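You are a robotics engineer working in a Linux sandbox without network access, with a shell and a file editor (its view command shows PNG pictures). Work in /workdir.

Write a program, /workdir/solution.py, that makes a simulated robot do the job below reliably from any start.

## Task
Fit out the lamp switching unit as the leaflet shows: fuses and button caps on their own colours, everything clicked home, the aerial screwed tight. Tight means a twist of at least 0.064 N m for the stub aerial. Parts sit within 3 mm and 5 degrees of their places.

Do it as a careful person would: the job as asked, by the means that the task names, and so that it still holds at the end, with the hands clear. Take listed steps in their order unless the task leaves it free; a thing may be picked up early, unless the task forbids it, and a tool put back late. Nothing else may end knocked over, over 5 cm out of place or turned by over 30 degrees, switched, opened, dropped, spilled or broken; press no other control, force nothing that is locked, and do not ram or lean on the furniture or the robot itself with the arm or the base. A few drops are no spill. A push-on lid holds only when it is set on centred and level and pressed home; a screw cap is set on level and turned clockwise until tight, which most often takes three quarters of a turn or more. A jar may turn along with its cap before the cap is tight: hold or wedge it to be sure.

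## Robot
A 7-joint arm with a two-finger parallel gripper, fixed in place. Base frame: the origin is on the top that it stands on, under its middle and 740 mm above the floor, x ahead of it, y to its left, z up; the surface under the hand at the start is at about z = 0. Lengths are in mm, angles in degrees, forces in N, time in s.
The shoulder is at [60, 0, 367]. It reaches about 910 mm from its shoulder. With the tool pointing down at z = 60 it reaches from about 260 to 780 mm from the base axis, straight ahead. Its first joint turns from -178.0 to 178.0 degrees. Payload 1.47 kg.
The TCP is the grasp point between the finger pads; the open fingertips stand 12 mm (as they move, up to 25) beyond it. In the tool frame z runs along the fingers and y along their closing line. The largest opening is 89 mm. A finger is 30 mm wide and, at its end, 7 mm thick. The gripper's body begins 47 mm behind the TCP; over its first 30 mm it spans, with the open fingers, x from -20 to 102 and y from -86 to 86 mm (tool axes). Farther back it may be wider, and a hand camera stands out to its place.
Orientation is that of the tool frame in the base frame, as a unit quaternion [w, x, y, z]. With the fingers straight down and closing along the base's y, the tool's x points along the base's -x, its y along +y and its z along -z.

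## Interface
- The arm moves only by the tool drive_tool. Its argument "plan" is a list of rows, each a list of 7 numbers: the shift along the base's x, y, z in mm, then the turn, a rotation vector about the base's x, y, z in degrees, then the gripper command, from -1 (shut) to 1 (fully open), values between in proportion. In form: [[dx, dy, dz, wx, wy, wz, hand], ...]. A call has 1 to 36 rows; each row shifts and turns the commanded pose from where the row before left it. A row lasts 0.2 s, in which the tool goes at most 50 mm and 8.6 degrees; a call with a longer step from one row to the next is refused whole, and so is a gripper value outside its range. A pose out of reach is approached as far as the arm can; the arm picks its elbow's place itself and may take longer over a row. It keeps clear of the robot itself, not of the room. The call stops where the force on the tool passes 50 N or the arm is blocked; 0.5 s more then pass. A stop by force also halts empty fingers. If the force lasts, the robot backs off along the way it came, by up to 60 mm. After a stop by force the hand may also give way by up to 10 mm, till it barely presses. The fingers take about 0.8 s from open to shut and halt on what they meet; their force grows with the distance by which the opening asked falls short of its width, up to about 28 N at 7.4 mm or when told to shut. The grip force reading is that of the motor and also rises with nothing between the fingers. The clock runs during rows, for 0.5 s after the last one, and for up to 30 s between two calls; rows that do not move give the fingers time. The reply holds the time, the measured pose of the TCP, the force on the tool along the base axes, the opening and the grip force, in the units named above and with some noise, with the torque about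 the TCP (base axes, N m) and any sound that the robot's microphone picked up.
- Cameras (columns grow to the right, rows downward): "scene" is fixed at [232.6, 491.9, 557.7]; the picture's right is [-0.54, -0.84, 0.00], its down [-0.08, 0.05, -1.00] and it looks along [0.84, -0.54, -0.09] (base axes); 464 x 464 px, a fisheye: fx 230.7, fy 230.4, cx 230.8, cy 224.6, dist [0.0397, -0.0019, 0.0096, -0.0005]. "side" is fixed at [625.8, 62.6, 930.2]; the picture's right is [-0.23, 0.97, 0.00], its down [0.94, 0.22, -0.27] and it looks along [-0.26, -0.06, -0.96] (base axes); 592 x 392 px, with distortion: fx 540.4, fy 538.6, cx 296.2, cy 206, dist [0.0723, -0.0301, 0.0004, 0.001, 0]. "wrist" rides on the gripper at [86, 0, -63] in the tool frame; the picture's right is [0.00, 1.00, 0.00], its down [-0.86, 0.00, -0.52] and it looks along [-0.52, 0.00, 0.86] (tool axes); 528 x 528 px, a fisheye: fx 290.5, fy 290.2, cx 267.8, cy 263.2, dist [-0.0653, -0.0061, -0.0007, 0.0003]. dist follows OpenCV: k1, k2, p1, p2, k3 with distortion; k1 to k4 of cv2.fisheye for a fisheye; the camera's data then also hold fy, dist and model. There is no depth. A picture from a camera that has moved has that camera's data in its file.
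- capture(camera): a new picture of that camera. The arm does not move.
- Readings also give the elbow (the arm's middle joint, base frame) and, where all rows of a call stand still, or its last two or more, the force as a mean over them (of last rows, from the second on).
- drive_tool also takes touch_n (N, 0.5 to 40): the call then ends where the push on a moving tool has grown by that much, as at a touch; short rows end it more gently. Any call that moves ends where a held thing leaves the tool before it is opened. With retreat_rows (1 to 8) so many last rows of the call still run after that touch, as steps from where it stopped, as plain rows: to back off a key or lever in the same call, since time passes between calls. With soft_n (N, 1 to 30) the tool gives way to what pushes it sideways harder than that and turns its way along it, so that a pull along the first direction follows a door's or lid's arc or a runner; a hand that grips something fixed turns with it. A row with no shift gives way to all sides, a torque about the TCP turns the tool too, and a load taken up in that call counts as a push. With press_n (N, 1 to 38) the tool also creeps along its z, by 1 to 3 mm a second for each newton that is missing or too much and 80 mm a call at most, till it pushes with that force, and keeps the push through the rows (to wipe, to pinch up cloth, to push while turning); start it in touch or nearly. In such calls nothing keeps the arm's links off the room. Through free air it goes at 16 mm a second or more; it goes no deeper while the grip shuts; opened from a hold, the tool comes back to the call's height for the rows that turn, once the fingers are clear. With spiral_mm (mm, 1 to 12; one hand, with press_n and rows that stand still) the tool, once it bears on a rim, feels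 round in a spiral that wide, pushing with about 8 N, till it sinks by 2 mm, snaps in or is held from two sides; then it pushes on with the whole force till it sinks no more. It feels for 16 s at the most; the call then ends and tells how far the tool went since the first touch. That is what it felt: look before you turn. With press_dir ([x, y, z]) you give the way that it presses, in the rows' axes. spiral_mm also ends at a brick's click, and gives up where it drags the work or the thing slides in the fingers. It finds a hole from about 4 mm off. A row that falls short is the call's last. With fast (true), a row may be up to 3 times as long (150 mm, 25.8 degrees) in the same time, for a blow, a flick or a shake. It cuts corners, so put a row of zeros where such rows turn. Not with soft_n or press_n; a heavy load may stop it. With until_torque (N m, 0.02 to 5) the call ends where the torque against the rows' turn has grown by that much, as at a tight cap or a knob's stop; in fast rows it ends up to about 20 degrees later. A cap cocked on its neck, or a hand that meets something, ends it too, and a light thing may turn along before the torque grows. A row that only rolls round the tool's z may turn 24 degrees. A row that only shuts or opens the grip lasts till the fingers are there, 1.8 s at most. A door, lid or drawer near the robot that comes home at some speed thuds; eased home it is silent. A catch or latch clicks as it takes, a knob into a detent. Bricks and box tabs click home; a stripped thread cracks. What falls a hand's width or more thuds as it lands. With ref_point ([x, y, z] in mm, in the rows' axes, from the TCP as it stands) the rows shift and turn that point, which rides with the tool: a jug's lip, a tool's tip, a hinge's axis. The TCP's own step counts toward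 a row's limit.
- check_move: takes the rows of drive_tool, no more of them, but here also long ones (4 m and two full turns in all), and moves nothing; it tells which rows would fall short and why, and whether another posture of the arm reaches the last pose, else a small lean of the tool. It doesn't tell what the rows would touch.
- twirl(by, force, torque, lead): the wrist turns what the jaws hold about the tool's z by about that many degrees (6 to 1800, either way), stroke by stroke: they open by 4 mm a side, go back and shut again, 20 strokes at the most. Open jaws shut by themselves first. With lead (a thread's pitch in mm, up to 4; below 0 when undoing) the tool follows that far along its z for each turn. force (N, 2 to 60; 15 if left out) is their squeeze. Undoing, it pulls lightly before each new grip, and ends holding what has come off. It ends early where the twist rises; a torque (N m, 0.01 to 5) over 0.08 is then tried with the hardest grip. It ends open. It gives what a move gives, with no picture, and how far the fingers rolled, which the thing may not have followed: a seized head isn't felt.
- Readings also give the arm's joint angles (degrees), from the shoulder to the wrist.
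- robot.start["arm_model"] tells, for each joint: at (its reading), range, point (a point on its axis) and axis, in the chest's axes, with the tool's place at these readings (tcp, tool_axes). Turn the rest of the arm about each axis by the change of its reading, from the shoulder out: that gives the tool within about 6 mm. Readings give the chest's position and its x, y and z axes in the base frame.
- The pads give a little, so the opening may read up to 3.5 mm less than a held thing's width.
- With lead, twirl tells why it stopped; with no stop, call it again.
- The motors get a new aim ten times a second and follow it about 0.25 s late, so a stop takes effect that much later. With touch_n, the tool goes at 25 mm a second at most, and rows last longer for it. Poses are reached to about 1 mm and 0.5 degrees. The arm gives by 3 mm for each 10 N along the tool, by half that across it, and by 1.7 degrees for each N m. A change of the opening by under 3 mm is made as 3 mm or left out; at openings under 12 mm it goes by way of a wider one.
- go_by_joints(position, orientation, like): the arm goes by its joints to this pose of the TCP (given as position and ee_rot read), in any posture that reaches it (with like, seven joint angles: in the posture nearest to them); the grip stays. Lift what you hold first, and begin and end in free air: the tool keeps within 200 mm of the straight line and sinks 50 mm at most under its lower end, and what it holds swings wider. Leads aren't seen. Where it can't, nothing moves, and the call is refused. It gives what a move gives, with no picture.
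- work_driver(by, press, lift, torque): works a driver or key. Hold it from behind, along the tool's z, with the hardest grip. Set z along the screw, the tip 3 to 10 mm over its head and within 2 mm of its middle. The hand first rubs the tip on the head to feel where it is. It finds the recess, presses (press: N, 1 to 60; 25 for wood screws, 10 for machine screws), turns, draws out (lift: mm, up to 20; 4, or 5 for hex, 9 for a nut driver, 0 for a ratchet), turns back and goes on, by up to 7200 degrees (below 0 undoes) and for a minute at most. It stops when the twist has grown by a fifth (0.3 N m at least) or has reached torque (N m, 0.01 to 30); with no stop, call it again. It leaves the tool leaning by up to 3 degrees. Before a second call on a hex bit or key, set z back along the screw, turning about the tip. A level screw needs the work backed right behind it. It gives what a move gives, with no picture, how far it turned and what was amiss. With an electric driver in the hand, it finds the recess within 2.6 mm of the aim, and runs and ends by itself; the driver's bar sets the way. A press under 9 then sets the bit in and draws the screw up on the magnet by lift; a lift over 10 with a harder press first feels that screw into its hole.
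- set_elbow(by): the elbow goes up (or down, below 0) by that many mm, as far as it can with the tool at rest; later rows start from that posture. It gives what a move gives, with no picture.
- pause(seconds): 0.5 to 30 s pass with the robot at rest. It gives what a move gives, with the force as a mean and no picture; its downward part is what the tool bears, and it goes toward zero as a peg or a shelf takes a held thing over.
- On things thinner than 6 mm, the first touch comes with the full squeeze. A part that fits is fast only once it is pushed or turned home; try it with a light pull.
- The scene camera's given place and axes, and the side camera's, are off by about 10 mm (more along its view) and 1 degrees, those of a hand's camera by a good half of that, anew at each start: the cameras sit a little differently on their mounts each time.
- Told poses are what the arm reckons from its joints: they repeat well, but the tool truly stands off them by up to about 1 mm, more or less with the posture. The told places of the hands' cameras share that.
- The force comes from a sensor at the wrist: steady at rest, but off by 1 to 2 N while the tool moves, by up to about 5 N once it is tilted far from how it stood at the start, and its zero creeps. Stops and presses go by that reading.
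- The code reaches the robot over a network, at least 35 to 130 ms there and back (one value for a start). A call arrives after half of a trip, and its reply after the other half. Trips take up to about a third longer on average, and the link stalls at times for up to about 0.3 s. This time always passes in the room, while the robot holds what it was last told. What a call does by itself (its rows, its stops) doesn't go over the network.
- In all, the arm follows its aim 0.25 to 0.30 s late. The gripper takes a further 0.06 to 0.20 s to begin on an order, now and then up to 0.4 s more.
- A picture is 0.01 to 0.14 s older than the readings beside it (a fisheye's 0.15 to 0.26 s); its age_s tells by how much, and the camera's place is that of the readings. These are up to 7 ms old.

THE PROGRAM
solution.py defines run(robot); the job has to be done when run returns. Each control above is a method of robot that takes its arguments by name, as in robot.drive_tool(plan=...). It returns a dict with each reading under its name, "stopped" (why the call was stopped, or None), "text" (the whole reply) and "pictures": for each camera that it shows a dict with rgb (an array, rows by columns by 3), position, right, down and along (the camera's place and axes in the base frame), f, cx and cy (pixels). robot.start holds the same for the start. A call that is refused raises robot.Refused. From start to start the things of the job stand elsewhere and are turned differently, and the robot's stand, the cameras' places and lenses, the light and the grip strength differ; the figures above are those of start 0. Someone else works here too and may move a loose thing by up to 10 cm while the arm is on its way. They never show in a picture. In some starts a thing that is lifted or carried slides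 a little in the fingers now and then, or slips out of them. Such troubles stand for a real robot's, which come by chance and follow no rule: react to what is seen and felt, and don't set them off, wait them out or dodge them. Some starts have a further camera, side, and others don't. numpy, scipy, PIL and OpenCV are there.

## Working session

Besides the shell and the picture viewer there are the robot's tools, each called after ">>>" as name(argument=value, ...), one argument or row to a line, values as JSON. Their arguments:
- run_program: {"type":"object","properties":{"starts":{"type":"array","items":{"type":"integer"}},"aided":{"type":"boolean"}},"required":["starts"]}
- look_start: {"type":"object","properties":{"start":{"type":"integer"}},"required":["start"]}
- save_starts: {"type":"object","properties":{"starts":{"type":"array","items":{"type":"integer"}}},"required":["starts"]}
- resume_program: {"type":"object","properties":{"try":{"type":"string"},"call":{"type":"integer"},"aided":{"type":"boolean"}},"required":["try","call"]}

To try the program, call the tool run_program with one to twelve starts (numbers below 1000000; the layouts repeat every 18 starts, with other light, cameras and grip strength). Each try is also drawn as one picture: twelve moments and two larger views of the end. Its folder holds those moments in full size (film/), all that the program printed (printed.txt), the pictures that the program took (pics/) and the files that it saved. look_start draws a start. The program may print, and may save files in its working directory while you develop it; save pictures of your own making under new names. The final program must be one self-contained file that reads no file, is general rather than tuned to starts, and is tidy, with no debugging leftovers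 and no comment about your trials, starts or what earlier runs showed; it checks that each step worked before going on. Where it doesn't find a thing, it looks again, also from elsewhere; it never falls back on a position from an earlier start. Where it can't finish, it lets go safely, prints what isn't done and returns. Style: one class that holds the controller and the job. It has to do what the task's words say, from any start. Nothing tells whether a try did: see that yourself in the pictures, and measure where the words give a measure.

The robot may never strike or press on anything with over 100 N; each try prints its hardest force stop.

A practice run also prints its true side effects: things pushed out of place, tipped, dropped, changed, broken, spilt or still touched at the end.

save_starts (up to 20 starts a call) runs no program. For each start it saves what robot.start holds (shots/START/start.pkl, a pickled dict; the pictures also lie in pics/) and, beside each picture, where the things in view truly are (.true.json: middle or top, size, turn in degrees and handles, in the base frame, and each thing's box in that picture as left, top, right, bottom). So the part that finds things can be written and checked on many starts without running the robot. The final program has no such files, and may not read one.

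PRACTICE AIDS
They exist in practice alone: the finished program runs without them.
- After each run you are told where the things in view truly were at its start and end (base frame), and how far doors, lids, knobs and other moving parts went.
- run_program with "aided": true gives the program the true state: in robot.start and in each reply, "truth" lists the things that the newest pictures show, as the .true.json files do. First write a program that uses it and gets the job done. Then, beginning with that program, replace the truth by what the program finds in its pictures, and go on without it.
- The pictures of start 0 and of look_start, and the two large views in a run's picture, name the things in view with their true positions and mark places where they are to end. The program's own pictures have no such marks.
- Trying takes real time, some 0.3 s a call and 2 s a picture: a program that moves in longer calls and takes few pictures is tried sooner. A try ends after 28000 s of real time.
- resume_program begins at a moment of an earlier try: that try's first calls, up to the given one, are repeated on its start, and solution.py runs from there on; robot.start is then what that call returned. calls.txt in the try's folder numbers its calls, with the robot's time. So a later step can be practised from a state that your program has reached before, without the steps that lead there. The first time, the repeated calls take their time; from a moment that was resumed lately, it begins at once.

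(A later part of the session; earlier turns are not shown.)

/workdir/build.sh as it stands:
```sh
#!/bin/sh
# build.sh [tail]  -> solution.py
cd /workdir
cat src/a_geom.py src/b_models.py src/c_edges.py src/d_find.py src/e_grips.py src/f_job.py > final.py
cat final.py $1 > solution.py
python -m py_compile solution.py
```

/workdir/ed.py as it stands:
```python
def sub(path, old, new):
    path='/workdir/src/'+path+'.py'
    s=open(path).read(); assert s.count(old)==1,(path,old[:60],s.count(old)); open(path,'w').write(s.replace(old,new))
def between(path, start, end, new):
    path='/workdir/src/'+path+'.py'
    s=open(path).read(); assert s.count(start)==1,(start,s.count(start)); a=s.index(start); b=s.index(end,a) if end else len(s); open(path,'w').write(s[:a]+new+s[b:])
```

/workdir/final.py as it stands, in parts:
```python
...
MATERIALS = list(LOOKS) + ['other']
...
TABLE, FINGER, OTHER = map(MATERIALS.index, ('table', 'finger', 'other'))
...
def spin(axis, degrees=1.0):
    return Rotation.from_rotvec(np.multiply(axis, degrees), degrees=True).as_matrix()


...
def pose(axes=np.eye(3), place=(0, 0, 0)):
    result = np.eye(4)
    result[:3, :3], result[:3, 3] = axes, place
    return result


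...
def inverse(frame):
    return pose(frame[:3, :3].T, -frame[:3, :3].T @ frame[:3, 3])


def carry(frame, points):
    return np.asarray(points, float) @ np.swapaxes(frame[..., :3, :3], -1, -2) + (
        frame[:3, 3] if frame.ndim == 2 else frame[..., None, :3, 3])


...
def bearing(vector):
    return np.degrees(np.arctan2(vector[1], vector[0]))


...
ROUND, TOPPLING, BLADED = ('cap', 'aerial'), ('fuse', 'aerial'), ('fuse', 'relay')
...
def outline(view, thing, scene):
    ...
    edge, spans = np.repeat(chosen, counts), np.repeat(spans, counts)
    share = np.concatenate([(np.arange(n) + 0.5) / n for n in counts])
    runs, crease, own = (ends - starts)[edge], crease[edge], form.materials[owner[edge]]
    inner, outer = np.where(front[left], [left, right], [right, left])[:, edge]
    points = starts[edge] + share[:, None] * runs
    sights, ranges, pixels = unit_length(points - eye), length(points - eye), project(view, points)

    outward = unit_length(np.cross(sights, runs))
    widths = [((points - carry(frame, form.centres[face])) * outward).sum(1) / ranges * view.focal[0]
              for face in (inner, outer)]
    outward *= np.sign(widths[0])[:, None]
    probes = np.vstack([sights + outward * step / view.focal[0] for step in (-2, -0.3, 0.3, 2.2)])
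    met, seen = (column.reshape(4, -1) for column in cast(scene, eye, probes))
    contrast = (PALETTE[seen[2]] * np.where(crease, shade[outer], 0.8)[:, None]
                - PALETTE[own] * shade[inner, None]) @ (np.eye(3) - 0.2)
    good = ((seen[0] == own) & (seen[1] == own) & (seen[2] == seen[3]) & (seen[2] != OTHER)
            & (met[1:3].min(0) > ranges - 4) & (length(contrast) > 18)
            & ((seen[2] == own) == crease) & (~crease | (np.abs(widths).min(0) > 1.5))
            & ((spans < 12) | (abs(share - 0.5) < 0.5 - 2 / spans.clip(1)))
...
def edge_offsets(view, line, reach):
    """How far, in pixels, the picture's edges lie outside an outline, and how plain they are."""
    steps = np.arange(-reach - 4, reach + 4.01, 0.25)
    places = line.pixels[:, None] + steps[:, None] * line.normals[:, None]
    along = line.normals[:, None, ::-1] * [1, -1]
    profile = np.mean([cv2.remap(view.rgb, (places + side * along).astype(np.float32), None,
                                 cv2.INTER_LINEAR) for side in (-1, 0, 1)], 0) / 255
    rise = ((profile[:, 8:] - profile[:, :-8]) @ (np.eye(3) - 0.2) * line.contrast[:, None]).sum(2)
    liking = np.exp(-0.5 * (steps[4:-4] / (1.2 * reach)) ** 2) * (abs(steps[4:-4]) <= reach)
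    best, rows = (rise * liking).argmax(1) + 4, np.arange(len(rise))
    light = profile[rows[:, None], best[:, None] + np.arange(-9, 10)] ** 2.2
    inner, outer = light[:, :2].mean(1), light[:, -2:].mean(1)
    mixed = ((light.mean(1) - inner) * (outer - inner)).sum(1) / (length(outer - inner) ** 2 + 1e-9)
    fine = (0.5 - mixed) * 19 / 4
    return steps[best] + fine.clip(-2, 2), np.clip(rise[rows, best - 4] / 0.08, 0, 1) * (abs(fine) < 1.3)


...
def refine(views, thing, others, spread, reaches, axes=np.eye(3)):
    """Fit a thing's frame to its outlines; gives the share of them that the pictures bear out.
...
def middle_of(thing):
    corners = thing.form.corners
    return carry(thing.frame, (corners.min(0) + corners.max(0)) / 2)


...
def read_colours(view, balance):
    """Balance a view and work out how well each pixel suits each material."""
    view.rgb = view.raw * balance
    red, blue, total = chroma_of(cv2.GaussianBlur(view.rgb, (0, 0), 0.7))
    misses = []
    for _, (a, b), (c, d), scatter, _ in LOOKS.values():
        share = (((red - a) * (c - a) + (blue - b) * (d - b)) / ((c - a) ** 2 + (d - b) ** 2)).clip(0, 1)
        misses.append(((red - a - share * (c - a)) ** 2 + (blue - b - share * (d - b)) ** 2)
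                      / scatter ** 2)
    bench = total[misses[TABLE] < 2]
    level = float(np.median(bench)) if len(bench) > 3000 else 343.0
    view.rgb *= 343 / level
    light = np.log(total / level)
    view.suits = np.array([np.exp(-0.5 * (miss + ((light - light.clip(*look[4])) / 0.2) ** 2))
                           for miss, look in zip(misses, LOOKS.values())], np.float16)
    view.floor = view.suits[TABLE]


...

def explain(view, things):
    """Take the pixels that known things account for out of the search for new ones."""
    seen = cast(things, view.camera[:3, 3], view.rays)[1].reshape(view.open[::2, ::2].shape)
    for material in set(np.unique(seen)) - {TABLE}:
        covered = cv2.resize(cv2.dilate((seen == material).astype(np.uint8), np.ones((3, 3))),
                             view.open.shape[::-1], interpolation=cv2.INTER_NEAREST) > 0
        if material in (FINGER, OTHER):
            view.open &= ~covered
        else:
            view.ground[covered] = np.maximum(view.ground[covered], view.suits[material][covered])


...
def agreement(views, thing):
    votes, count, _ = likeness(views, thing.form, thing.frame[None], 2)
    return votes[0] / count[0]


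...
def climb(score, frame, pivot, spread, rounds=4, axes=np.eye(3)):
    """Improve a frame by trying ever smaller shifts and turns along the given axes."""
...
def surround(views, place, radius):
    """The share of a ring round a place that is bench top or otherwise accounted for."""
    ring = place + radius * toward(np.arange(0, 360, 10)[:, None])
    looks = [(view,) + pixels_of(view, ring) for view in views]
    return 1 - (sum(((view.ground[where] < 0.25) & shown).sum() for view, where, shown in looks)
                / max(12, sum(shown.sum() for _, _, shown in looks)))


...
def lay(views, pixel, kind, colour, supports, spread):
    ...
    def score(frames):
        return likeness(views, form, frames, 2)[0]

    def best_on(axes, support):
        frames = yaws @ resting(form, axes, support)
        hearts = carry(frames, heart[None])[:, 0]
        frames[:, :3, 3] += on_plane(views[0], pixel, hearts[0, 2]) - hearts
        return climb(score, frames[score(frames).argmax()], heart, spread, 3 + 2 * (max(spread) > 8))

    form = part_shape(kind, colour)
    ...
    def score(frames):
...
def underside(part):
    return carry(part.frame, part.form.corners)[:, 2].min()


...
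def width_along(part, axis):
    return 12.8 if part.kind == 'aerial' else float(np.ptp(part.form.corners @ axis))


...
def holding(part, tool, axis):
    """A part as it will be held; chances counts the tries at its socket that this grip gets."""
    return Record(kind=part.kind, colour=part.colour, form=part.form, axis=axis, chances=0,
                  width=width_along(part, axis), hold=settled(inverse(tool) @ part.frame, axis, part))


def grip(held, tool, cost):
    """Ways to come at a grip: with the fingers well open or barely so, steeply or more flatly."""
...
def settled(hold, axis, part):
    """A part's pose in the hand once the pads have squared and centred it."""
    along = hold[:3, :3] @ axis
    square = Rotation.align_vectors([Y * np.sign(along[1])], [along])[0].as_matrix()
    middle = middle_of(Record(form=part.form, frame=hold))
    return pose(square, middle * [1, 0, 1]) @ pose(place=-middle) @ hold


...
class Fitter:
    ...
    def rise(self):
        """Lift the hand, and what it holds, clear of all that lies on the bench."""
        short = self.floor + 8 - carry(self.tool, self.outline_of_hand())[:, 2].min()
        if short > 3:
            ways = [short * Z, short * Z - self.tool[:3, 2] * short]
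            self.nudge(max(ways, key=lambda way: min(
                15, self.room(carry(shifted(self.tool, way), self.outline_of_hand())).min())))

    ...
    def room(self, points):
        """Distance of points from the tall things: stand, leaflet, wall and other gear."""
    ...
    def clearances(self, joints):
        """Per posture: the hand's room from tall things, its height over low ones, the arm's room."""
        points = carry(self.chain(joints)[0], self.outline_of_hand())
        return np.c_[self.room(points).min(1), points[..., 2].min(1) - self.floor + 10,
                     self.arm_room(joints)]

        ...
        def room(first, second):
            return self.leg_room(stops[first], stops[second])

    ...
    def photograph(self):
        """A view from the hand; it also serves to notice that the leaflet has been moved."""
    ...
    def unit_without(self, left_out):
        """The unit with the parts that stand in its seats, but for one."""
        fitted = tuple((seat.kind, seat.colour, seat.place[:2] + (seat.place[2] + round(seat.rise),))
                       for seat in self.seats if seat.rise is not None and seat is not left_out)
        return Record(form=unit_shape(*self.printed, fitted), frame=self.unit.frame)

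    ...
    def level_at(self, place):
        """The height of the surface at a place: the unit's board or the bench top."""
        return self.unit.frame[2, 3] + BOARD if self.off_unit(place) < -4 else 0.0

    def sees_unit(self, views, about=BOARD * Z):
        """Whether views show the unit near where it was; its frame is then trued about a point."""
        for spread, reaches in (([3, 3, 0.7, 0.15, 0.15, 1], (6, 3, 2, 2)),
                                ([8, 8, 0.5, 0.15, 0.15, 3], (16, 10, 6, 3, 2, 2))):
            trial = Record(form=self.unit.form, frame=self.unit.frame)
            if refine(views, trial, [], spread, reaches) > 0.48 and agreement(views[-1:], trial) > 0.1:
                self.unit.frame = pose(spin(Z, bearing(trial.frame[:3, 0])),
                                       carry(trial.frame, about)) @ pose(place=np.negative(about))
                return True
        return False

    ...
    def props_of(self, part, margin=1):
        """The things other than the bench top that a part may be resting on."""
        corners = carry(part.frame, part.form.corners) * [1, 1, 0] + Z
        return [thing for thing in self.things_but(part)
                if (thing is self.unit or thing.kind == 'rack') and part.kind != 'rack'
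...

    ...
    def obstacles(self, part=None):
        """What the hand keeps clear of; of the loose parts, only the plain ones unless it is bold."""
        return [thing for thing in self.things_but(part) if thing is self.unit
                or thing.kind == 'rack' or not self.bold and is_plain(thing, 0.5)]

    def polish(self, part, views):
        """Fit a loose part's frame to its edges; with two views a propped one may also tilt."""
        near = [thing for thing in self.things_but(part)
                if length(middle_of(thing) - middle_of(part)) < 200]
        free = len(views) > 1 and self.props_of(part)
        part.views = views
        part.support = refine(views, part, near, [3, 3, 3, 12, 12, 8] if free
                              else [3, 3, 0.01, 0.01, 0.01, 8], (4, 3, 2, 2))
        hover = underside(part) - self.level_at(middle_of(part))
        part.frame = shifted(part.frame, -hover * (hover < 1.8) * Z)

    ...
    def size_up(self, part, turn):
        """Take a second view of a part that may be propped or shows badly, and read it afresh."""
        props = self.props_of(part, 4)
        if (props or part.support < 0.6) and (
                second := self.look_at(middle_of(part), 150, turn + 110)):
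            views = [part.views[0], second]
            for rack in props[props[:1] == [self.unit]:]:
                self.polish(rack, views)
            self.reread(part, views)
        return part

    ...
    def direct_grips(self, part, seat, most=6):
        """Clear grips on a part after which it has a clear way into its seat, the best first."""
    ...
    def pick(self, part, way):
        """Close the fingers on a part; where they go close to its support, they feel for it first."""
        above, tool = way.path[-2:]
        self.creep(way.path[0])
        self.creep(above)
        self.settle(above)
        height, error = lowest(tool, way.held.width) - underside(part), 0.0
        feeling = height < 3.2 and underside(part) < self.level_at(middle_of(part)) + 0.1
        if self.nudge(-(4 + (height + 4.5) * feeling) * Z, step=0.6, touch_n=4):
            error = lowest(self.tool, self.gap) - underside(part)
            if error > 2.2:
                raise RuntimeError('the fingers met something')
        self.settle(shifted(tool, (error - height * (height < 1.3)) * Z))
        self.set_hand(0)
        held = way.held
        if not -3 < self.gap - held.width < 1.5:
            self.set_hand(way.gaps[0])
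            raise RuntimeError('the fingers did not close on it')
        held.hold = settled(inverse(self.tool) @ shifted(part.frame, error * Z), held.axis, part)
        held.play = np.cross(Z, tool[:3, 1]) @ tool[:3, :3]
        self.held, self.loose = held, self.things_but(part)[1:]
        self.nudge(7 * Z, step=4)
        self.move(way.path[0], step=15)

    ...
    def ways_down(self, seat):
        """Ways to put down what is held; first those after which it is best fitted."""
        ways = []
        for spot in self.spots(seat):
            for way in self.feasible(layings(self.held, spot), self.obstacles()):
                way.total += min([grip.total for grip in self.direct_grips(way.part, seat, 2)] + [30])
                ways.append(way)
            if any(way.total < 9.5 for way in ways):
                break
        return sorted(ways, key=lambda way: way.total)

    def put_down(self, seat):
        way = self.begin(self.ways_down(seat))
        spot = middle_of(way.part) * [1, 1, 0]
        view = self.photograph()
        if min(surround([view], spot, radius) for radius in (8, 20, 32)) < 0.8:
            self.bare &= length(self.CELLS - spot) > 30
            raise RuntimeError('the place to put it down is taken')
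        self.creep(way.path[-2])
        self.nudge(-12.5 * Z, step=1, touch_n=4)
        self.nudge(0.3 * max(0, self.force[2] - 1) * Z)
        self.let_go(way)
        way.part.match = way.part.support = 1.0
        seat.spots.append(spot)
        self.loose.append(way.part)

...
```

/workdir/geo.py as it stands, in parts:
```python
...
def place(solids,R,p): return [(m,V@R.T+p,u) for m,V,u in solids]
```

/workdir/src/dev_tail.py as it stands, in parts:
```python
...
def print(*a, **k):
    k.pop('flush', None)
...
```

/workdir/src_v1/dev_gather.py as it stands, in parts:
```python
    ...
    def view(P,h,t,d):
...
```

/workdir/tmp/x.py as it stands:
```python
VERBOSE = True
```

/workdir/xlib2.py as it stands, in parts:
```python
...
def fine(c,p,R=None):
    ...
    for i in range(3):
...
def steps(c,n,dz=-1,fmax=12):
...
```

```bash
cd /workdir && python - <<'E'
from ed import *
f='f_job'
sub(f,"""        if not -3 < self.gap - held.width < 1.5:
""","""        by_corners = part.kind == 'fuse' and not held.chances
        if not -3 < self.gap - held.width < (7 if by_corners else 1.5):
""")
sub(f,"""        view = self.photograph()
        if min(surround(""","""        view = self.photograph()
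        explain(view, view.load, hiding=range(len(MATERIALS)))
        if min(surround(""")
sub(f,"if (props or part.support < 0.6) and (","if (props or part.support < 0.68) and (")
sub(f,"""        free = len(views) > 1 and self.props_of(part)
        part.views = views
""","""        free = len(views) > 1 and self.props_of(part)
        part.views, across = views, part.frame[:3, 0]
""")
sub(f,"""        hover = underside(part) - self.level_at(middle_of(part))
""","""        if part.kind in ROUND:  # no picture tells how these are turned about their own axis
            part.frame = part.frame @ pose(spin(Z, bearing(across @ part.frame[:3, :3])))
        hover = underside(part) - self.level_at(middle_of(part))
""")
sub(f,'"""Per posture: the hand\'s room from tall things, its height over low ones, the arm\'s room."""',
      '"""Per posture: the hand\'s room from tall things and over low ones, and the arm\'s room."""')
sub(f,"""        fitted = tuple((seat.kind, seat.colour, seat.place[:2] + (seat.place[2] + round(seat.rise),))
                       for seat in self.seats if seat.rise is not None and seat is not left_out)
""","""        fitted = tuple((seat.kind, seat.colour, tuple(seat.place + round(seat.rise) * Z))
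                       for seat in self.seats if seat.rise is not None and seat is not left_out)
""")
sub(f,"""            if refine(views, trial, [], spread, reaches) > 0.48 and agreement(views[-1:], trial) > 0.1:
""","""            support = refine(views, trial, [], spread, reaches)
            if support > 0.48 and agreement(views[-1:], trial) > 0.1:
""")
sub(f,'"""What the hand keeps clear of; of the loose parts, only the plain ones unless it is bold."""',
      '"""What the hand keeps clear of: unit, rack and, unless it is bold, the plain parts."""')
sub(f,'"""Close the fingers on a part; where they go close to its support, they feel for it first."""',
      '"""Close the fingers on a part; where they go close to its support, they feel for that."""')
sub(f,"""                way.total += min([grip.total for grip in self.direct_grips(way.part, seat, 2)] + [30])
""","""                onward = self.direct_grips(way.part, seat, 2)
                way.total += onward[0].total if onward else 30
""")
f='d_find'
sub(f,"def explain(view, things):","def explain(view, things, hiding=(FINGER, OTHER)):")
sub(f,"        if material in (FINGER, OTHER):","        if material in hiding:")
sub(f,"""        share = (((red - a) * (c - a) + (blue - b) * (d - b)) / ((c - a) ** 2 + (d - b) ** 2)).clip(0, 1)
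""","""        share = np.clip(((red - a) * (c - a) + (blue - b) * (d - b))
                        / ((c - a) ** 2 + (d - b) ** 2), 0, 1)
""")
sub(f,"""        return climb(score, frames[score(frames).argmax()], heart, spread, 3 + 2 * (max(spread) > 8))
""","""        rounds = 5 if max(spread) > 8 else 3
        return climb(score, frames[score(frames).argmax()], heart, spread, rounds)
""")
f='c_edges'
sub(f,"""    widths = [((points - carry(frame, form.centres[face])) * outward).sum(1) / ranges * view.focal[0]
              for face in (inner, outer)]
""","""    widths = [((points - carry(frame, form.centres[face])) * outward).sum(1)
              / ranges * view.focal[0] for face in (inner, outer)]
""")
sub(f,"""    return steps[best] + fine.clip(-2, 2), np.clip(rise[rows, best - 4] / 0.08, 0, 1) * (abs(fine) < 1.3)
""","""    plain = np.clip(rise[rows, best - 4] / 0.08, 0, 1) * (abs(fine) < 1.3)
    return steps[best] + fine.clip(-2, 2), plain
""")
f='e_grips'
sub(f,"""    return Record(kind=part.kind, colour=part.colour, form=part.form, axis=axis, chances=0,
                  width=width_along(part, axis), hold=settled(inverse(tool) @ part.frame, axis, part))
""","""    return Record(kind=part.kind, colour=part.colour, form=part.form, axis=axis, chances=0,
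                  width=width_along(part, axis),
                  hold=settled(inverse(tool) @ part.frame, axis, part))
""")
E
./build.sh && awk 'length>100 {print FILENAME":"FNR": "length}' src/[a-f]_*.py
python - <<'E'
import ast,re
src=open('/workdir/final.py').read()
t=ast.parse(src)
names=[n.name for n in ast.walk(t) if isinstance(n,(ast.FunctionDef,ast.ClassDef))]
for n in t.body:
    if isinstance(n,ast.Assign):
        names+=[x.id for tg in n.targets for x in ast.walk(tg) if isinstance(x,ast.Name)]
for n in set(names):
    c=len(re.findall(r'\b'+n+r'\b',src))
    if c<2: print('unused',n)
attrs=set(re.findall(r'self\.(\w+)',src))
for a in attrs:
    if len(re.findall(r'\b'+a+r'\b',src))<2: print('attr',a)
E
cat t31.py | head -60
```

```text
unused __init__
# kinematic harness: planner + routes with vision stubs
from lib import *
import time, traceback
np.set_printoptions(precision=0,suppress=True)
class Fake:
    class Refused(Exception): pass
    def __init__(s,start): s.start=start; s.t=0; s.log=[]
    def reply(s,q,T):
        x,y,z,w=Rotation.from_matrix(T[:3,:3]).as_quat(); f=s.f
        s.log.append((q,T[:3,3],f.room(carry(T,f.outline_of_hand())).min() if hasattr(f,'gap') else 99))
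        return {'ee_rot':[w,x,y,z],'position':T[:3,3],'joint angles':q,'finger_gap':f.grip_width if f.opening==0 else f.opening,'wrist_force':[0,0,0],'text':'','stopped':None,'time_s':s.t}
    def go_by_joints(s,position,orientation,like):
        q=np.array(like); s.t+=1.2+abs(q-s.f.joints).max()/40; s.f.nh+=1; return s.reply(q,s.f.chain(q[None])[0][0])
    def drive_tool(s,plan,**k):
        d=np.sum(plan,0); T=pose(spin(d[3:6])@s.f.tool[:3,:3],s.f.tool[:3,3]+d[:3]); q,ok=s.f.solve(T[None],s.f.joints[None],15); s.t+=.5+.2*len(plan)
        if length((s.f.chain(q)[0][0]-T)[:3,3])>2 or (q[0]<s.f.limits[0]).any() or (q[0]>s.f.limits[1]).any(): s.f.out.append(f'SHORT{s.f.joints}{d[:3]}'); q=s.f.joints[None]
        return s.reply(q[0],s.f.chain(q)[0][0])
class Sim(Fitter):
    PATIENCE=900; nh=0; grip_width=0; fails=0
    def photograph(s): return Record(load=[])
    def find(s,seat):
        s.rise(); s.set_hand(60)
        part=[p for p in s.loose if (p.kind,p.colour)==(seat.kind,seat.colour)][-1]
        if not s.look_at(middle_of(part),175,0): s.out.append('NOLOOK')
        return part
    def fetch(s,seat):
        part=s.find(seat); way=s.begin(s.grips(part,seat)); seat.tried.append(way.path[-1]); s.grip_width=way.held.width
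        s.creep(way.path[-1]); s.set_hand(0); s.held=way.held; s.loose=s.things_but(part)[1:]; s.nudge(12*Z)
        s.out.append(f'{seat.colour[0]}{seat.kind[:3]}'+('' if way.held.chances else '*C')+f':{way.total:.0f}'+(f'{way.posture}{middle_of(part)}' if way.total>9 else ''))
    def put_down(s,seat):
        way=s.begin(s.ways_down(seat)); s.creep(way.path[-1]); s.let_go(way); seat.spots.append(middle_of(way.part)*[1,1,0]); way.part.match=way.part.support=1; s.loose.append(way.part)
    def install(s,seat):
        s.held.chances-=1
        way=s.begin(s.feasible(seatings(s.held,s.home_of(seat)),s.obstacles())); s.creep(way.path[-1]); s.let_go(way); seat.rise=way.short; s.dress_unit(); seat.fast=way.short==0
    def line_up(s,way,seat): pass
    def gauge(s,seat,view=None): pass
    def press(s,seat):
        way=s.come_down_on(seat,seat.form.corners[:,2].max(),(90,270) if seat.kind=='fuse' else (0,90,180,270),0); s.grip_width=0; seat.rise=0; seat.fast=True; s.dress_unit(); s.out.append('P')
    def screw(s,seat):
        way=s.come_down_on(seat,15.5,range(0,360,30),26); seat.fast=True
    def take_bearings(s):
        if not s.look_at(s.unit.frame[:3,3],290,0): s.out.append('NOLOOK')
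    def study(s):
        s.floor=270; side=1 if s.joints[6]>0 else -1; lf,s.leaflet=s.leaflet,None; tw,tc=s.to_wall,s.to_clutter; s.to_wall=s.to_clutter=tw*0+1e3
        for az in (-75,-40,-5,30,65):
            tool=pose(facing(az+side*155,0),400*toward(az)+325*Z)
            if not any(map(s.travel,s.feasible([Record(path=[tool],gaps=[s.gap],cost=0)],[]))): s.out.append(f'NOSURVEY{az}')
        s.leaflet,s.to_wall,s.to_clutter,s.floor=lf,tw,tc,130; s.robot.log.clear()
        for turn in (150,75,0,-90):
            if not s.look_at(s.unit.frame[:3,3],270,turn): s.out.append('NOLOOK')
        s.dress_unit()
    def travel(s,way):
        t=time.time(); ok=super().travel(way); s.slow=max(getattr(s,'slow',0),time.time()-t)
        if not ok: s.robot.t+=40; s.out.append(f'noroute{s.joints}->{way.posture}')
        return ok
def make(n):
    st=pickle.load(open(f'shots/{n}/start.pkl','rb')); r=Fake(st); f=Sim(r); r.f=f; old=pickle.load(open(f'tmp/lay{n}.pkl','rb'))
    for k in 'unit leaflet printed loose bench bare known seen to_wall to_clutter'.split(): setattr(f,k,old[k])
    f.to_wall=10*cv2.distanceTransform(np.uint8(~((f.to_wall<0)&(length(f.CELLS)>510))),cv2.DIST_L2,5).clip(0,100)-5
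    for p in f.loose: p.support=p.match=1
```

```bash
cd /workdir && (timeout 500 python t31.py 0 2>&1 | cut -c1-300 | tail -5); cat src/dev_tail.py tmp/x.py > tmp/tail.py; ./build.sh tmp/tail.py
```

```text
0 cpu35 slow0.4 sim403 hops97 J2min-22 zmax403 room14 pfus:4 rfus*C:2 rfus:4 yfus*C:2 yfus:4 bcap:2 wcap:3 ocap:2 brel:2 brel:4 brel*C:3 brel:3 rrad*C:0 rrad:3 baer:2
```

>>> run_program(
  starts=[112,113,114,115,117,121,122,123,124,125],
  aided=false,
)

```text
start 112: the program ran to its end; ended at 1285 s after 804 calls; force stops 0; side effects: none; picture: runs/038_start112/film.png
truly, at the start (base frame, mm): lamp switching unit middle [275.0, -316.0, 11.0], turned -136.0 degrees; relay middle [351.0, -27.0, 11.0], turned -30.0 degrees; relay middle [389.0, -175.0, 11.0], turned -126.0 degrees; relay middle [330.0, 130.0, 11.0], turned -69.0 degrees; purple fuse middle [547.0, -501.0, 3.0], turned -142.0 degrees; red fuse middle [460.0, -159.0, 3.0], turned 5.0 degrees; yellow fuse middle [334.0, -436.0, 3.0], turned -88.0 degrees; blue button cap middle [309.0, -66.0, 7.0], turned -143.0 degrees; white button cap middle [218.0, -12.0, 7.0], turned -72.0 degrees; orange button cap middle [199.0, -137.0, 7.0], turned 84.0 degrees; radio board middle [559.0, -594.0, 6.0], turned 107.0 degrees; stub aerial middle [426.0, -373.0, 6.0], turned -171.0 degrees; leaflet middle [542.0, -25.0, 133.0], turned -46.0 degrees
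truly, at the end (base frame, mm): lamp switching unit middle [274.0, -315.0, 11.0], turned -136.0 degrees; relay middle [356.0, -281.0, 26.0], turned -137.0 degrees; relay middle [273.0, -362.0, 26.0], turned -135.0 degrees; relay middle [314.0, -321.0, 26.0], turned -136.0 degrees; purple fuse middle [327.0, -251.0, 18.0], turned -135.0 degrees; red fuse middle [285.0, -292.0, 18.0], turned -135.0 degrees; yellow fuse middle [244.0, -332.0, 18.0], turned -135.0 degrees; blue button cap middle [302.0, -225.0, 21.0], turned -152.0 degrees; white button cap middle [260.0, -266.0, 21.0], turned 134.0 degrees; orange button cap middle [219.0, -307.0, 21.0], turned 55.0 degrees; radio board middle [194.0, -359.0, 14.0], turned -136.0 degrees; stub aerial middle [243.0, -409.0, 41.0], turned -92.0 degrees
truly, parts that move: bench meter range knob turns from 0 (shut) to 180 (open) degrees: 0 at the start, 0 to 0 on the way, 0 at the end
yellow fuse: it slipped out of the fingers
red radio: it slipped out of the fingers
red radio: it is not where it was
#802 t1285/1415 END [('f', 0.3), ('f', 0.1), ('f', 0.7), ('c', 0.1), ('c', 0.7), ('c', -0.1), ('r', 0.5), ('r', 0.8), ('r', 0.6), ('r', 1.8), ('a', 2.1)] MB 527 cpu 89

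start 113: the program ran to its end; ended at 1301 s after 791 calls; force stops 0; side effects: none; picture: runs/038_start113/film.png
truly, at the start (base frame, mm): lamp switching unit middle [235.0, -391.0, 11.0], turned -90.0 degrees; relay middle [276.0, -215.0, 11.0], turned 9.0 degrees; relay middle [186.0, 6.0, 11.0], turned -116.0 degrees; relay middle [17.0, -352.0, 11.0], turned -87.0 degrees; purple fuse middle [126.0, -645.0, 3.0], turned 136.0 degrees; red fuse middle [248.0, -684.0, 5.0], turned 26.0 degrees; yellow fuse middle [73.0, -466.0, 3.0], turned -144.0 degrees; blue button cap middle [75.0, -302.0, 7.0], turned -6.0 degrees; white button cap middle [99.0, -372.0, 7.0], turned -23.0 degrees; orange button cap middle [195.0, -111.0, 7.0], turned -173.0 degrees; radio board middle [152.0, -580.0, 6.0], turned 146.0 degrees; stub aerial middle [147.0, -712.0, 6.0], turned 104.0 degrees
truly, at the end (base frame, mm): lamp switching unit middle [235.0, -391.0, 11.0], turned -90.0 degrees; relay middle [267.0, -367.0, 26.0], turned 90.0 degrees; relay middle [267.0, -309.0, 26.0], turned 89.0 degrees; relay middle [267.0, -425.0, 26.0], turned 89.0 degrees; purple fuse middle [226.0, -309.0, 18.0], turned 89.0 degrees; red fuse middle [226.0, -367.0, 18.0], turned 90.0 degrees; yellow fuse middle [226.0, -425.0, 18.0], turned 90.0 degrees; blue button cap middle [190.0, -309.0, 21.0], turned 10.0 degrees; white button cap middle [190.0, -367.0, 21.0], turned -5.0 degrees; orange button cap middle [190.0, -425.0, 21.0], turned 157.0 degrees; radio board middle [210.0, -479.0, 14.0], turned -90.0 degrees; stub aerial middle [280.0, -479.0, 41.0], turned -105.0 degrees; leaflet middle [467.0, -364.0, 133.0], turned -79.0 degrees
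truly, parts that move: bench meter range knob turns from 0 (shut) to 180 (open) degrees: 0 at the start, 0 to 0 on the way, 0 at the end
Looking again, as the leaflet has been moved
red fuse: it slipped out of the fingers
#790 t1301/1407 END [('f', 0.2), ('f', 0.2), ('f', -0.0), ('c', 0.6), ('c', 0.2), ('c', -0.0), ('r', -0.3), ('r', -0.4), ('r', -0.5), ('r', 0.3), ('a', 0.8)] MB 514 cpu 91

start 114: the program ran to its end; ended at 1356 s after 819 calls; force stops 0; side effects: none; picture: runs/038_start114/film.png
truly, at the start (base frame, mm): lamp switching unit middle [366.0, -435.0, 11.0], turned 136.0 degrees; relay middle [268.0, -189.0, 11.0], turned 166.0 degrees; relay middle [547.0, -306.0, 11.0], turned -35.0 degrees; relay middle [323.0, -115.0, 11.0], turned -24.0 degrees; purple fuse middle [508.0, -605.0, 3.0], turned -144.0 degrees; red fuse middle [786.0, -304.0, 3.0], turned -74.0 degrees; yellow fuse middle [526.0, -177.0, 3.0], turned 18.0 degrees; blue button cap middle [416.0, -211.0, 7.0], turned 121.0 degrees; white button cap middle [401.0, -13.0, 7.0], turned 2.0 degrees; orange button cap middle [501.0, -216.0, 7.0], turned -111.0 degrees; radio board middle [649.0, -333.0, 6.0], turned -109.0 degrees; stub aerial middle [615.0, -441.0, 6.0], turned -49.0 degrees; leaflet middle [668.0, -61.0, 133.0], turned -44.0 degrees
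truly, at the end (base frame, mm): lamp switching unit middle [365.0, -435.0, 11.0], turned 136.0 degrees; relay middle [360.0, -475.0, 26.0], turned 135.0 degrees; relay middle [402.0, -515.0, 26.0], turned -44.0 degrees; relay middle [318.0, -434.0, 26.0], turned -44.0 degrees; purple fuse middle [431.0, -485.0, 18.0], turned -43.0 degrees; red fuse middle [389.0, -445.0, 18.0], turned -44.0 degrees; yellow fuse middle [347.0, -405.0, 18.0], turned -44.0 degrees; blue button cap middle [455.0, -459.0, 21.0], turned 98.0 degrees; white button cap middle [414.0, -419.0, 21.0], turned -15.0 degrees; orange button cap middle [372.0, -379.0, 21.0], turned -123.0 degrees; radio board middle [319.0, -356.0, 14.0], turned 136.0 degrees; stub aerial middle [270.0, -407.0, 41.0], turned -110.0 degrees
truly, parts that move: bench meter range knob turns from 0 (shut) to 180 (open) degrees: 0 at the start, 0 to 0 on the way, 0 at the end
white cap: the fingers did not close on it
#819 t1356/1458 END [('f', 0.5), ('f', -0.2), ('f', 0.2), ('c', 0.3), ('c', -0.0), ('c', 0.1), ('r', 0.6), ('r', -0.1), ('r', -0.2), ('r', 0.0), ('a', 1.5)] MB 511 cpu 79

start 115: the program ran to its end; ended at 1440 s after 905 calls; force stops 0; side effects: none; picture: runs/038_start115/film.png
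truly, at the start (base frame, mm): lamp switching unit middle [442.0, -335.0, 11.0], turned 44.0 degrees; relay middle [317.0, -279.0, 11.0], turned -55.0 degrees; relay middle [203.0, 13.0, 11.0], turned -98.0 degrees; relay middle [260.0, -199.0, 11.0], turned 168.0 degrees; purple fuse middle [638.0, -542.0, 3.0], turned -180.0 degrees; red fuse middle [725.0, -441.0, 5.0], turned 79.0 degrees; yellow fuse middle [692.0, -328.0, 3.0], turned 99.0 degrees; blue button cap middle [417.0, -152.0, 7.0], turned -118.0 degrees; white button cap middle [534.0, 33.0, 7.0], turned 39.0 degrees; orange button cap middle [332.0, -76.0, 7.0], turned 9.0 degrees; radio board middle [656.0, -300.0, 6.0], turned -47.0 degrees; stub aerial middle [732.0, -379.0, 6.0], turned -27.0 degrees
truly, at the end (base frame, mm): lamp switching unit middle [441.0, -335.0, 11.0], turned 44.0 degrees; relay middle [361.0, -369.0, 26.0], turned -136.0 degrees; relay middle [443.0, -288.0, 26.0], turned -135.0 degrees; relay middle [402.0, -329.0, 26.0], turned -136.0 degrees; purple fuse middle [389.0, -399.0, 18.0], turned -135.0 degrees; red fuse middle [431.0, -358.0, 18.0], turned -135.0 degrees; yellow fuse middle [472.0, -318.0, 18.0], turned -136.0 degrees; blue button cap middle [414.0, -424.0, 21.0], turned -146.0 degrees; white button cap middle [456.0, -384.0, 21.0], turned -88.0 degrees; orange button cap middle [497.0, -343.0, 21.0], turned -16.0 degrees; radio board middle [522.0, -291.0, 14.0], turned 44.0 degrees; stub aerial middle [473.0, -241.0, 41.0], turned -41.0 degrees; leaflet middle [729.0, -161.0, 133.0], turned -50.0 degrees
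truly, parts that move: bench meter range knob turns from 0 (shut) to 180 (open) degrees: 0 at the start, 0 to 0 on the way, 0 at the end
Looking again, as the leaflet has been moved
Looking again, as the leaflet has been moved
red fuse: it lies too near something else
blue relay: it has shifted in the fingers
blue relay: it slipped out of the fingers
#904 t1440/1595 END [('f', 0.2), ('f', 0.5), ('f', 0.3), ('c', 0.2), ('c', 0.2), ('c', 0.3), ('r', -0.1), ('r', -0.1), ('r', -0.3), ('r', 0.6), ('a', 1.8)] MB 535 cpu 121

start 117: the program ran to its end; ended at 1334 s after 817 calls; force stops 0; side effects: none; picture: runs/038_start117/film.png
truly, at the start (base frame, mm): lamp switching unit middle [529.0, -240.0, 11.0], turned -45.0 degrees; relay middle [471.0, -44.0, 11.0], turned -151.0 degrees; relay middle [417.0, -89.0, 11.0], turned -35.0 degrees; relay middle [274.0, -21.0, 11.0], turned -5.0 degrees; purple fuse middle [499.0, -484.0, 3.0], turned 5.0 degrees; red fuse middle [711.0, -408.0, 6.0], turned 11.0 degrees; yellow fuse middle [621.0, -140.0, 3.0], turned -53.0 degrees; blue button cap middle [312.0, -131.0, 7.0], turned -141.0 degrees; white button cap middle [406.0, -346.0, 7.0], turned -4.0 degrees; orange button cap middle [282.0, 69.0, 7.0], turned -148.0 degrees; radio board middle [576.0, -552.0, 6.0], turned -97.0 degrees; stub aerial middle [784.0, -352.0, 6.0], turned -70.0 degrees
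truly, at the end (base frame, mm): lamp switching unit middle [529.0, -241.0, 11.0], turned -45.0 degrees; relay middle [576.0, -242.0, 26.0], turned 135.0 degrees; relay middle [535.0, -201.0, 26.0], turned -45.0 degrees; relay middle [493.0, -160.0, 26.0], turned 135.0 degrees; purple fuse middle [464.0, -189.0, 18.0], turned 136.0 degrees; red fuse middle [506.0, -230.0, 18.0], turned 134.0 degrees; yellow fuse middle [547.0, -271.0, 18.0], turned 135.0 degrees; blue button cap middle [439.0, -215.0, 21.0], turned -139.0 degrees; white button cap middle [480.0, -256.0, 21.0], turned -5.0 degrees; orange button cap middle [521.0, -297.0, 21.0], turned 167.0 degrees; radio board middle [574.0, -321.0, 14.0], turned -45.0 degrees; stub aerial middle [623.0, -271.0, 41.0], turned -134.0 degrees; leaflet middle [783.0, -103.0, 133.0], turned -47.0 degrees
truly, parts that move: bench meter range knob turns from 0 (shut) to 180 (open) degrees: 0 at the start, 0 to 0 on the way, 0 at the end
blue relay: it has shifted in the fingers
#817 t1334/1431 END [('f', 0.3), ('f', -0.1), ('f', 0.1), ('c', 0.3), ('c', 0.0), ('c', -0.2), ('r', 0.1), ('r', 0.1), ('r', -0.6), ('r', -0.9), ('a', 1.5)] MB 542 cpu 93

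start 121: the program ran to its end; ended at 1393 s after 837 calls; force stops 0; side effects: none; picture: runs/038_start121/film.png
truly, at the start (base frame, mm): lamp switching unit middle [289.0, -340.0, 11.0], turned 72.0 degrees; relay middle [374.0, -142.0, 11.0], turned 51.0 degrees; relay middle [111.0, -195.0, 11.0], turned 56.0 degrees; relay middle [204.0, -137.0, 11.0], turned -34.0 degrees; purple fuse middle [472.0, -241.0, 3.0], turned 174.0 degrees; red fuse middle [569.0, -407.0, 6.0], turned -76.0 degrees; yellow fuse middle [633.0, -526.0, 3.0], turned 153.0 degrees; blue button cap middle [280.0, -22.0, 7.0], turned -38.0 degrees; white button cap middle [360.0, -84.0, 7.0], turned -32.0 degrees; orange button cap middle [286.0, -112.0, 7.0], turned 45.0 degrees; radio board middle [497.0, -475.0, 6.0], turned 98.0 degrees; stub aerial middle [724.0, -257.0, 6.0], turned -117.0 degrees; leaflet middle [524.0, 10.0, 133.0], turned -59.0 degrees
truly, at the end (base frame, mm): lamp switching unit middle [289.0, -340.0, 11.0], turned 73.0 degrees; relay middle [233.0, -409.0, 26.0], turned -108.0 degrees; relay middle [268.0, -298.0, 26.0], turned -108.0 degrees; relay middle [251.0, -354.0, 26.0], turned -107.0 degrees; purple fuse middle [273.0, -421.0, 18.0], turned -108.0 degrees; red fuse middle [290.0, -366.0, 18.0], turned -108.0 degrees; yellow fuse middle [307.0, -311.0, 18.0], turned -107.0 degrees; blue button cap middle [307.0, -432.0, 21.0], turned -94.0 degrees; white button cap middle [324.0, -377.0, 21.0], turned -78.0 degrees; orange button cap middle [342.0, -321.0, 21.0], turned 13.0 degrees; radio board middle [339.0, -264.0, 14.0], turned 72.0 degrees; stub aerial middle [272.0, -243.0, 41.0], turned -158.0 degrees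; leaflet middle [524.0, 10.0, 133.0], turned -59.0 degrees
truly, parts that move: bench meter range knob turns from 0 (shut) to 180 (open) degrees: 0 at the start, 0 to 0 on the way, 0 at the end
white cap: the fingers did not close on it
blue relay: it has shifted in the fingers
brass aerial: it slipped out of the fingers
#835 t1393/1513 END [('f', 0.3), ('f', 0.4), ('f', -0.1), ('c', -0.3), ('c', -0.0), ('c', -0.1), ('r', 0.1), ('r', 0.7), ('r', 0.1), ('r', 0.3), ('a', 1.5)] MB 538 cpu 98

start 122: the program ran to its end; ended at 1402 s after 736 calls; force stops 0; side effects: shop bench meter was pushed out of place; picture: runs/038_start122/film.png
truly, at the start (base frame, mm): lamp switching unit middle [391.0, 194.0, 11.0], turned -137.0 degrees; relay middle [678.0, 324.0, 11.0], turned -116.0 degrees; relay middle [333.0, 437.0, 11.0], turned -83.0 degrees; relay middle [589.0, 257.0, 11.0], turned 95.0 degrees; purple fuse middle [202.0, 214.0, 3.0], turned 140.0 degrees; red fuse middle [153.0, 0.0, 3.0], turned -159.0 degrees; yellow fuse middle [364.0, -134.0, 3.0], turned -38.0 degrees; blue button cap middle [575.0, 355.0, 7.0], turned 50.0 degrees; white button cap middle [369.0, 377.0, 7.0], turned 43.0 degrees; orange button cap middle [664.0, 442.0, 7.0], turned 149.0 degrees; radio board middle [293.0, -25.0, 6.0], turned -51.0 degrees; stub aerial middle [397.0, 16.0, 6.0], turned 59.0 degrees; leaflet middle [600.0, -1.0, 133.0], turned -126.0 degrees
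truly, at the end (base frame, mm): lamp switching unit middle [391.0, 194.0, 11.0], turned -137.0 degrees; relay middle [678.0, 324.0, 11.0], turned -116.0 degrees; relay middle [333.0, 437.0, 11.0], turned -83.0 degrees; relay middle [589.0, 257.0, 11.0], turned 95.0 degrees; purple fuse middle [445.0, 257.0, 18.0], turned 43.0 degrees; red fuse middle [141.0, 1.0, 3.0], turned -133.0 degrees; yellow fuse middle [360.0, 177.0, 17.0], turned 43.0 degrees; blue button cap middle [575.0, 355.0, 7.0], turned 50.0 degrees; white button cap middle [369.0, 377.0, 7.0], turned 43.0 degrees; orange button cap middle [664.0, 442.0, 7.0], turned 149.0 degrees; radio board middle [293.0, -25.0, 6.0], turned -51.0 degrees; stub aerial middle [397.0, 16.0, 6.0], turned 59.0 degrees; leaflet middle [600.0, -1.0, 133.0], turned -126.0 degrees
truly, parts that move: bench meter range knob turns from 0 (shut) to 180 (open) degrees: 0 at the start, 0 to 0 on the way, 0 at the end; solder station heat knob turns from 0 (shut) to 270 (open) degrees: 0 at the start, 0 to 0 on the way, 0 at the end
purple fuse: the fingers did not close on it
purple fuse: the arm has no clear way to it
purple fuse: it lies too near something else
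purple fuse: it lies too near something else
red fuse: it slipped out of the fingers
red fuse: the arm has no clear way to it
red fuse: the arm has no clear way to it
red fuse: the arm has no clear way to it
red fuse: the arm has no clear way to it
red fuse: the arm has no clear way to it
red fuse: the arm has no clear way to it
red fuse: the arm has no clear way to it
red fuse: the arm has no clear way to it
red fuse: the arm has no clear way to it
red fuse: the arm has no clear way to it
red fuse: the arm has no clear way to it
red fuse: the arm has no clear way to it
red fuse: the arm has no clear way to it
red fuse: the arm has no clear way to it
red fuse: it is not to be found
red fuse: the arm has no clear way to it
red fuse: the arm has no clear way to it
red fuse: the arm has no clear way to it
red fuse: the arm has no clear way to it
red fuse: the arm has no clear way to it
red fuse: the arm has no clear way to it
red fuse: the arm has no clear way to it
red fuse: the arm has no clear way to it
red fuse: the arm has no clear way to it
red fuse: the arm has no clear way to it
red fuse: the arm has no clear way to it
red fuse: the arm has no clear way to it
red fuse: the arm has no clear way to it
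red fuse: the arm has no clear way to it
red fuse: the arm has no clear way to it
red fuse: the arm has no clear way to it
red fuse: the arm has no clear way to it
red fuse: the arm has no clear way to it
red fuse: the arm has no clear way to it
red fuse: the arm has no clear way to it
red fuse: the arm has no clear way to it
red fuse: the arm has no clear way to it
red fuse: the arm has no clear way to it
red fuse: the arm has no clear way to it
Not done: the red fuse is not fitted
Not done: the blue cap is not fitted
Not done: the white cap is not fitted
Not done: the orange cap is not fitted
Not done: the blue relay is not fitted
Not done: the blue relay is not fitted
Not done: the blue relay is not fitted
Not done: the red radio is not fitted
Not done: the brass aerial is not fitted
#736 t1402/1478 END [('f', 0.2), ('f', None), ('f', 0.1), ('c', None), ('c', None), ('c', None), ('r', None), ('r', None), ('r', None), ('r', None), ('a', None)] MB 530 cpu 321

start 123: the program ran to its end; ended at 1180 s after 730 calls; force stops 0; side effects: none; picture: runs/038_start123/film.png
truly, at the start (base frame, mm): lamp switching unit middle [402.0, -197.0, 11.0], turned 104.0 degrees; relay middle [196.0, 106.0, 11.0], turned 57.0 degrees; relay middle [377.0, 167.0, 11.0], turned -98.0 degrees; relay middle [358.0, 33.0, 11.0], turned -140.0 degrees; purple fuse middle [596.0, -378.0, 3.0], turned -179.0 degrees; red fuse middle [575.0, -480.0, 3.0], turned 90.0 degrees; yellow fuse middle [646.0, -514.0, 3.0], turned 146.0 degrees; blue button cap middle [288.0, 66.0, 7.0], turned -130.0 degrees; white button cap middle [188.0, 30.0, 7.0], turned -103.0 degrees; orange button cap middle [264.0, 100.0, 7.0], turned -93.0 degrees; radio board middle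 [464.0, -462.0, 6.0], turned -11.0 degrees; stub aerial middle [671.0, -254.0, 6.0], turned -146.0 degrees; leaflet middle [672.0, 18.0, 133.0], turned -54.0 degrees
truly, at the end (base frame, mm): lamp switching unit middle [401.0, -198.0, 11.0], turned 104.0 degrees; relay middle [362.0, -173.0, 26.0], turned -76.0 degrees; relay middle [390.0, -285.0, 26.0], turned -76.0 degrees; relay middle [376.0, -229.0, 26.0], turned -76.0 degrees; purple fuse middle [430.0, -275.0, 18.0], turned -76.0 degrees; red fuse middle [416.0, -219.0, 18.0], turned -76.0 degrees; yellow fuse middle [402.0, -163.0, 18.0], turned -76.0 degrees; blue button cap middle [465.0, -267.0, 21.0], turned -163.0 degrees; white button cap middle [451.0, -210.0, 21.0], turned -148.0 degrees; orange button cap middle [437.0, -154.0, 21.0], turned -121.0 degrees; radio board middle [404.0, -107.0, 14.0], turned 104.0 degrees; stub aerial middle [336.0, -124.0, 41.0], turned 20.0 degrees; leaflet middle [672.0, 18.0, 133.0], turned -54.0 degrees
truly, parts that move: bench meter range knob turns from 0 (shut) to 180 (open) degrees: 0 at the start, 0 to 0 on the way, 0 at the end
blue relay: the unit is not where it was
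#729 t1180/1301 END [('f', 0.8), ('f', 0.2), ('f', 0.1), ('c', -0.0), ('c', -0.2), ('c', -0.2), ('r', 0.3), ('r', -0.1), ('r', -0.1), ('r', -0.2), ('a', 0.9)] MB 512 cpu 78

start 124: the program ran to its end; ended at 1346 s after 831 calls; force stops 0; side effects: none; picture: runs/038_start124/film.png
truly, at the start (base frame, mm): lamp switching unit middle [506.0, -272.0, 11.0], turned -45.0 degrees; relay middle [410.0, -116.0, 11.0], turned -16.0 degrees; relay middle [441.0, 44.0, 11.0], turned 44.0 degrees; relay middle [379.0, -350.0, 11.0], turned -32.0 degrees; purple fuse middle [491.0, -542.0, 3.0], turned 105.0 degrees; red fuse middle [635.0, -446.0, 3.0], turned -170.0 degrees; yellow fuse middle [490.0, -476.0, 3.0], turned -59.0 degrees; blue button cap middle [323.0, -2.0, 7.0], turned 45.0 degrees; white button cap middle [362.0, -417.0, 7.0], turned 139.0 degrees; orange button cap middle [260.0, -40.0, 7.0], turned 119.0 degrees; radio board middle [520.0, -612.0, 6.0], turned -1.0 degrees; stub aerial middle [564.0, -453.0, 6.0], turned 79.0 degrees
truly, at the end (base frame, mm): lamp switching unit middle [506.0, -272.0, 11.0], turned -45.0 degrees; relay middle [471.0, -191.0, 26.0], turned 135.0 degrees; relay middle [552.0, -274.0, 26.0], turned -45.0 degrees; relay middle [512.0, -232.0, 26.0], turned 135.0 degrees; purple fuse middle [442.0, -220.0, 18.0], turned 134.0 degrees; red fuse middle [482.0, -261.0, 18.0], turned 135.0 degrees; yellow fuse middle [523.0, -302.0, 18.0], turned 135.0 degrees; blue button cap middle [416.0, -246.0, 21.0], turned 24.0 degrees; white button cap middle [457.0, -287.0, 21.0], turned 154.0 degrees; orange button cap middle [498.0, -328.0, 21.0], turned 105.0 degrees; radio board middle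 [550.0, -352.0, 14.0], turned -46.0 degrees; stub aerial middle [600.0, -303.0, 41.0], turned -67.0 degrees; leaflet middle [685.0, -120.0, 133.0], turned -44.0 degrees
truly, parts that move: bench meter range knob turns from 0 (shut) to 180 (open) degrees: 0 at the start, 0 to 0 on the way, 0 at the end
blue relay: it is not where it was
#830 t1346/1483 END [('f', 0.2), ('f', 0.4), ('f', 0.4), ('c', 0.2), ('c', 0.2), ('c', -0.0), ('r', 0.1), ('r', -0.4), ('r', -0.3), ('r', 0.4), ('a', 3.0)] MB 520 cpu 89

start 125: the program ran to its end; ended at 1845 s after 1154 calls; force stops 0; side effects: none; picture: runs/038_start125/film.png
truly, at the start (base frame, mm): lamp switching unit middle [472.0, -314.0, 11.0], turned 55.0 degrees; relay middle [497.0, -43.0, 11.0], turned 34.0 degrees; relay middle [394.0, -150.0, 11.0], turned 21.0 degrees; relay middle [421.0, 30.0, 11.0], turned 160.0 degrees; purple fuse middle [760.0, -439.0, 3.0], turned 88.0 degrees; red fuse middle [649.0, -459.0, 3.0], turned 41.0 degrees; yellow fuse middle [645.0, -366.0, 3.0], turned 164.0 degrees; blue button cap middle [279.0, -133.0, 7.0], turned -19.0 degrees; white button cap middle [430.0, -91.0, 7.0], turned -33.0 degrees; orange button cap middle [358.0, 134.0, 7.0], turned -44.0 degrees; radio board middle [603.0, -157.0, 6.0], turned -99.0 degrees; stub aerial middle [671.0, -199.0, 6.0], turned 38.0 degrees; leaflet middle [757.0, 15.0, 133.0], turned -31.0 degrees
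truly, at the end (base frame, mm): lamp switching unit middle [471.0, -315.0, 11.0], turned 55.0 degrees; relay middle [398.0, -364.0, 26.0], turned -125.0 degrees; relay middle [464.0, -269.0, 26.0], turned -125.0 degrees; relay middle [431.0, -317.0, 26.0], turned -125.0 degrees; purple fuse middle [432.0, -388.0, 18.0], turned -126.0 degrees; red fuse middle [465.0, -340.0, 18.0], turned -124.0 degrees; yellow fuse middle [498.0, -292.0, 18.0], turned -125.0 degrees; blue button cap middle [461.0, -408.0, 21.0], turned -42.0 degrees; white button cap middle [494.0, -360.0, 21.0], turned -125.0 degrees; orange button cap middle [527.0, -313.0, 21.0], turned -93.0 degrees; radio board middle [541.0, -257.0, 14.0], turned 55.0 degrees; stub aerial middle [484.0, -217.0, 41.0], turned -60.0 degrees; leaflet middle [757.0, 15.0, 133.0], turned -31.0 degrees
truly, parts that move: bench meter range knob turns from 0 (shut) to 180 (open) degrees: 0 at the start, 0 to 0 on the way, 0 at the end
white cap: it slipped out of the fingers
white cap: the place to put it down is taken
white cap: the place to put it down is taken
white cap: the place to put it down is taken
white cap: the place to put it down is taken
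white cap: the place to put it down is taken
white cap: the place to put it down is taken
white cap: the place to put it down is taken
white cap: it slipped out of the fingers
white cap: it lies too near something else
white cap: it is not in its socket
white cap: it slipped out of the fingers
orange cap: it slipped out of the fingers
blue relay: it has shifted in the fingers
#1152 t1844/2035 END [('f', 0.7), ('f', 1.7), ('f', 0.3), ('c', 0.1), ('c', -0.1), ('c', 0.0), ('r', 0.9), ('r', -0.4), ('r', -0.5), ('r', -0.0), ('a', 1.7)] MB 527 cpu 176
```

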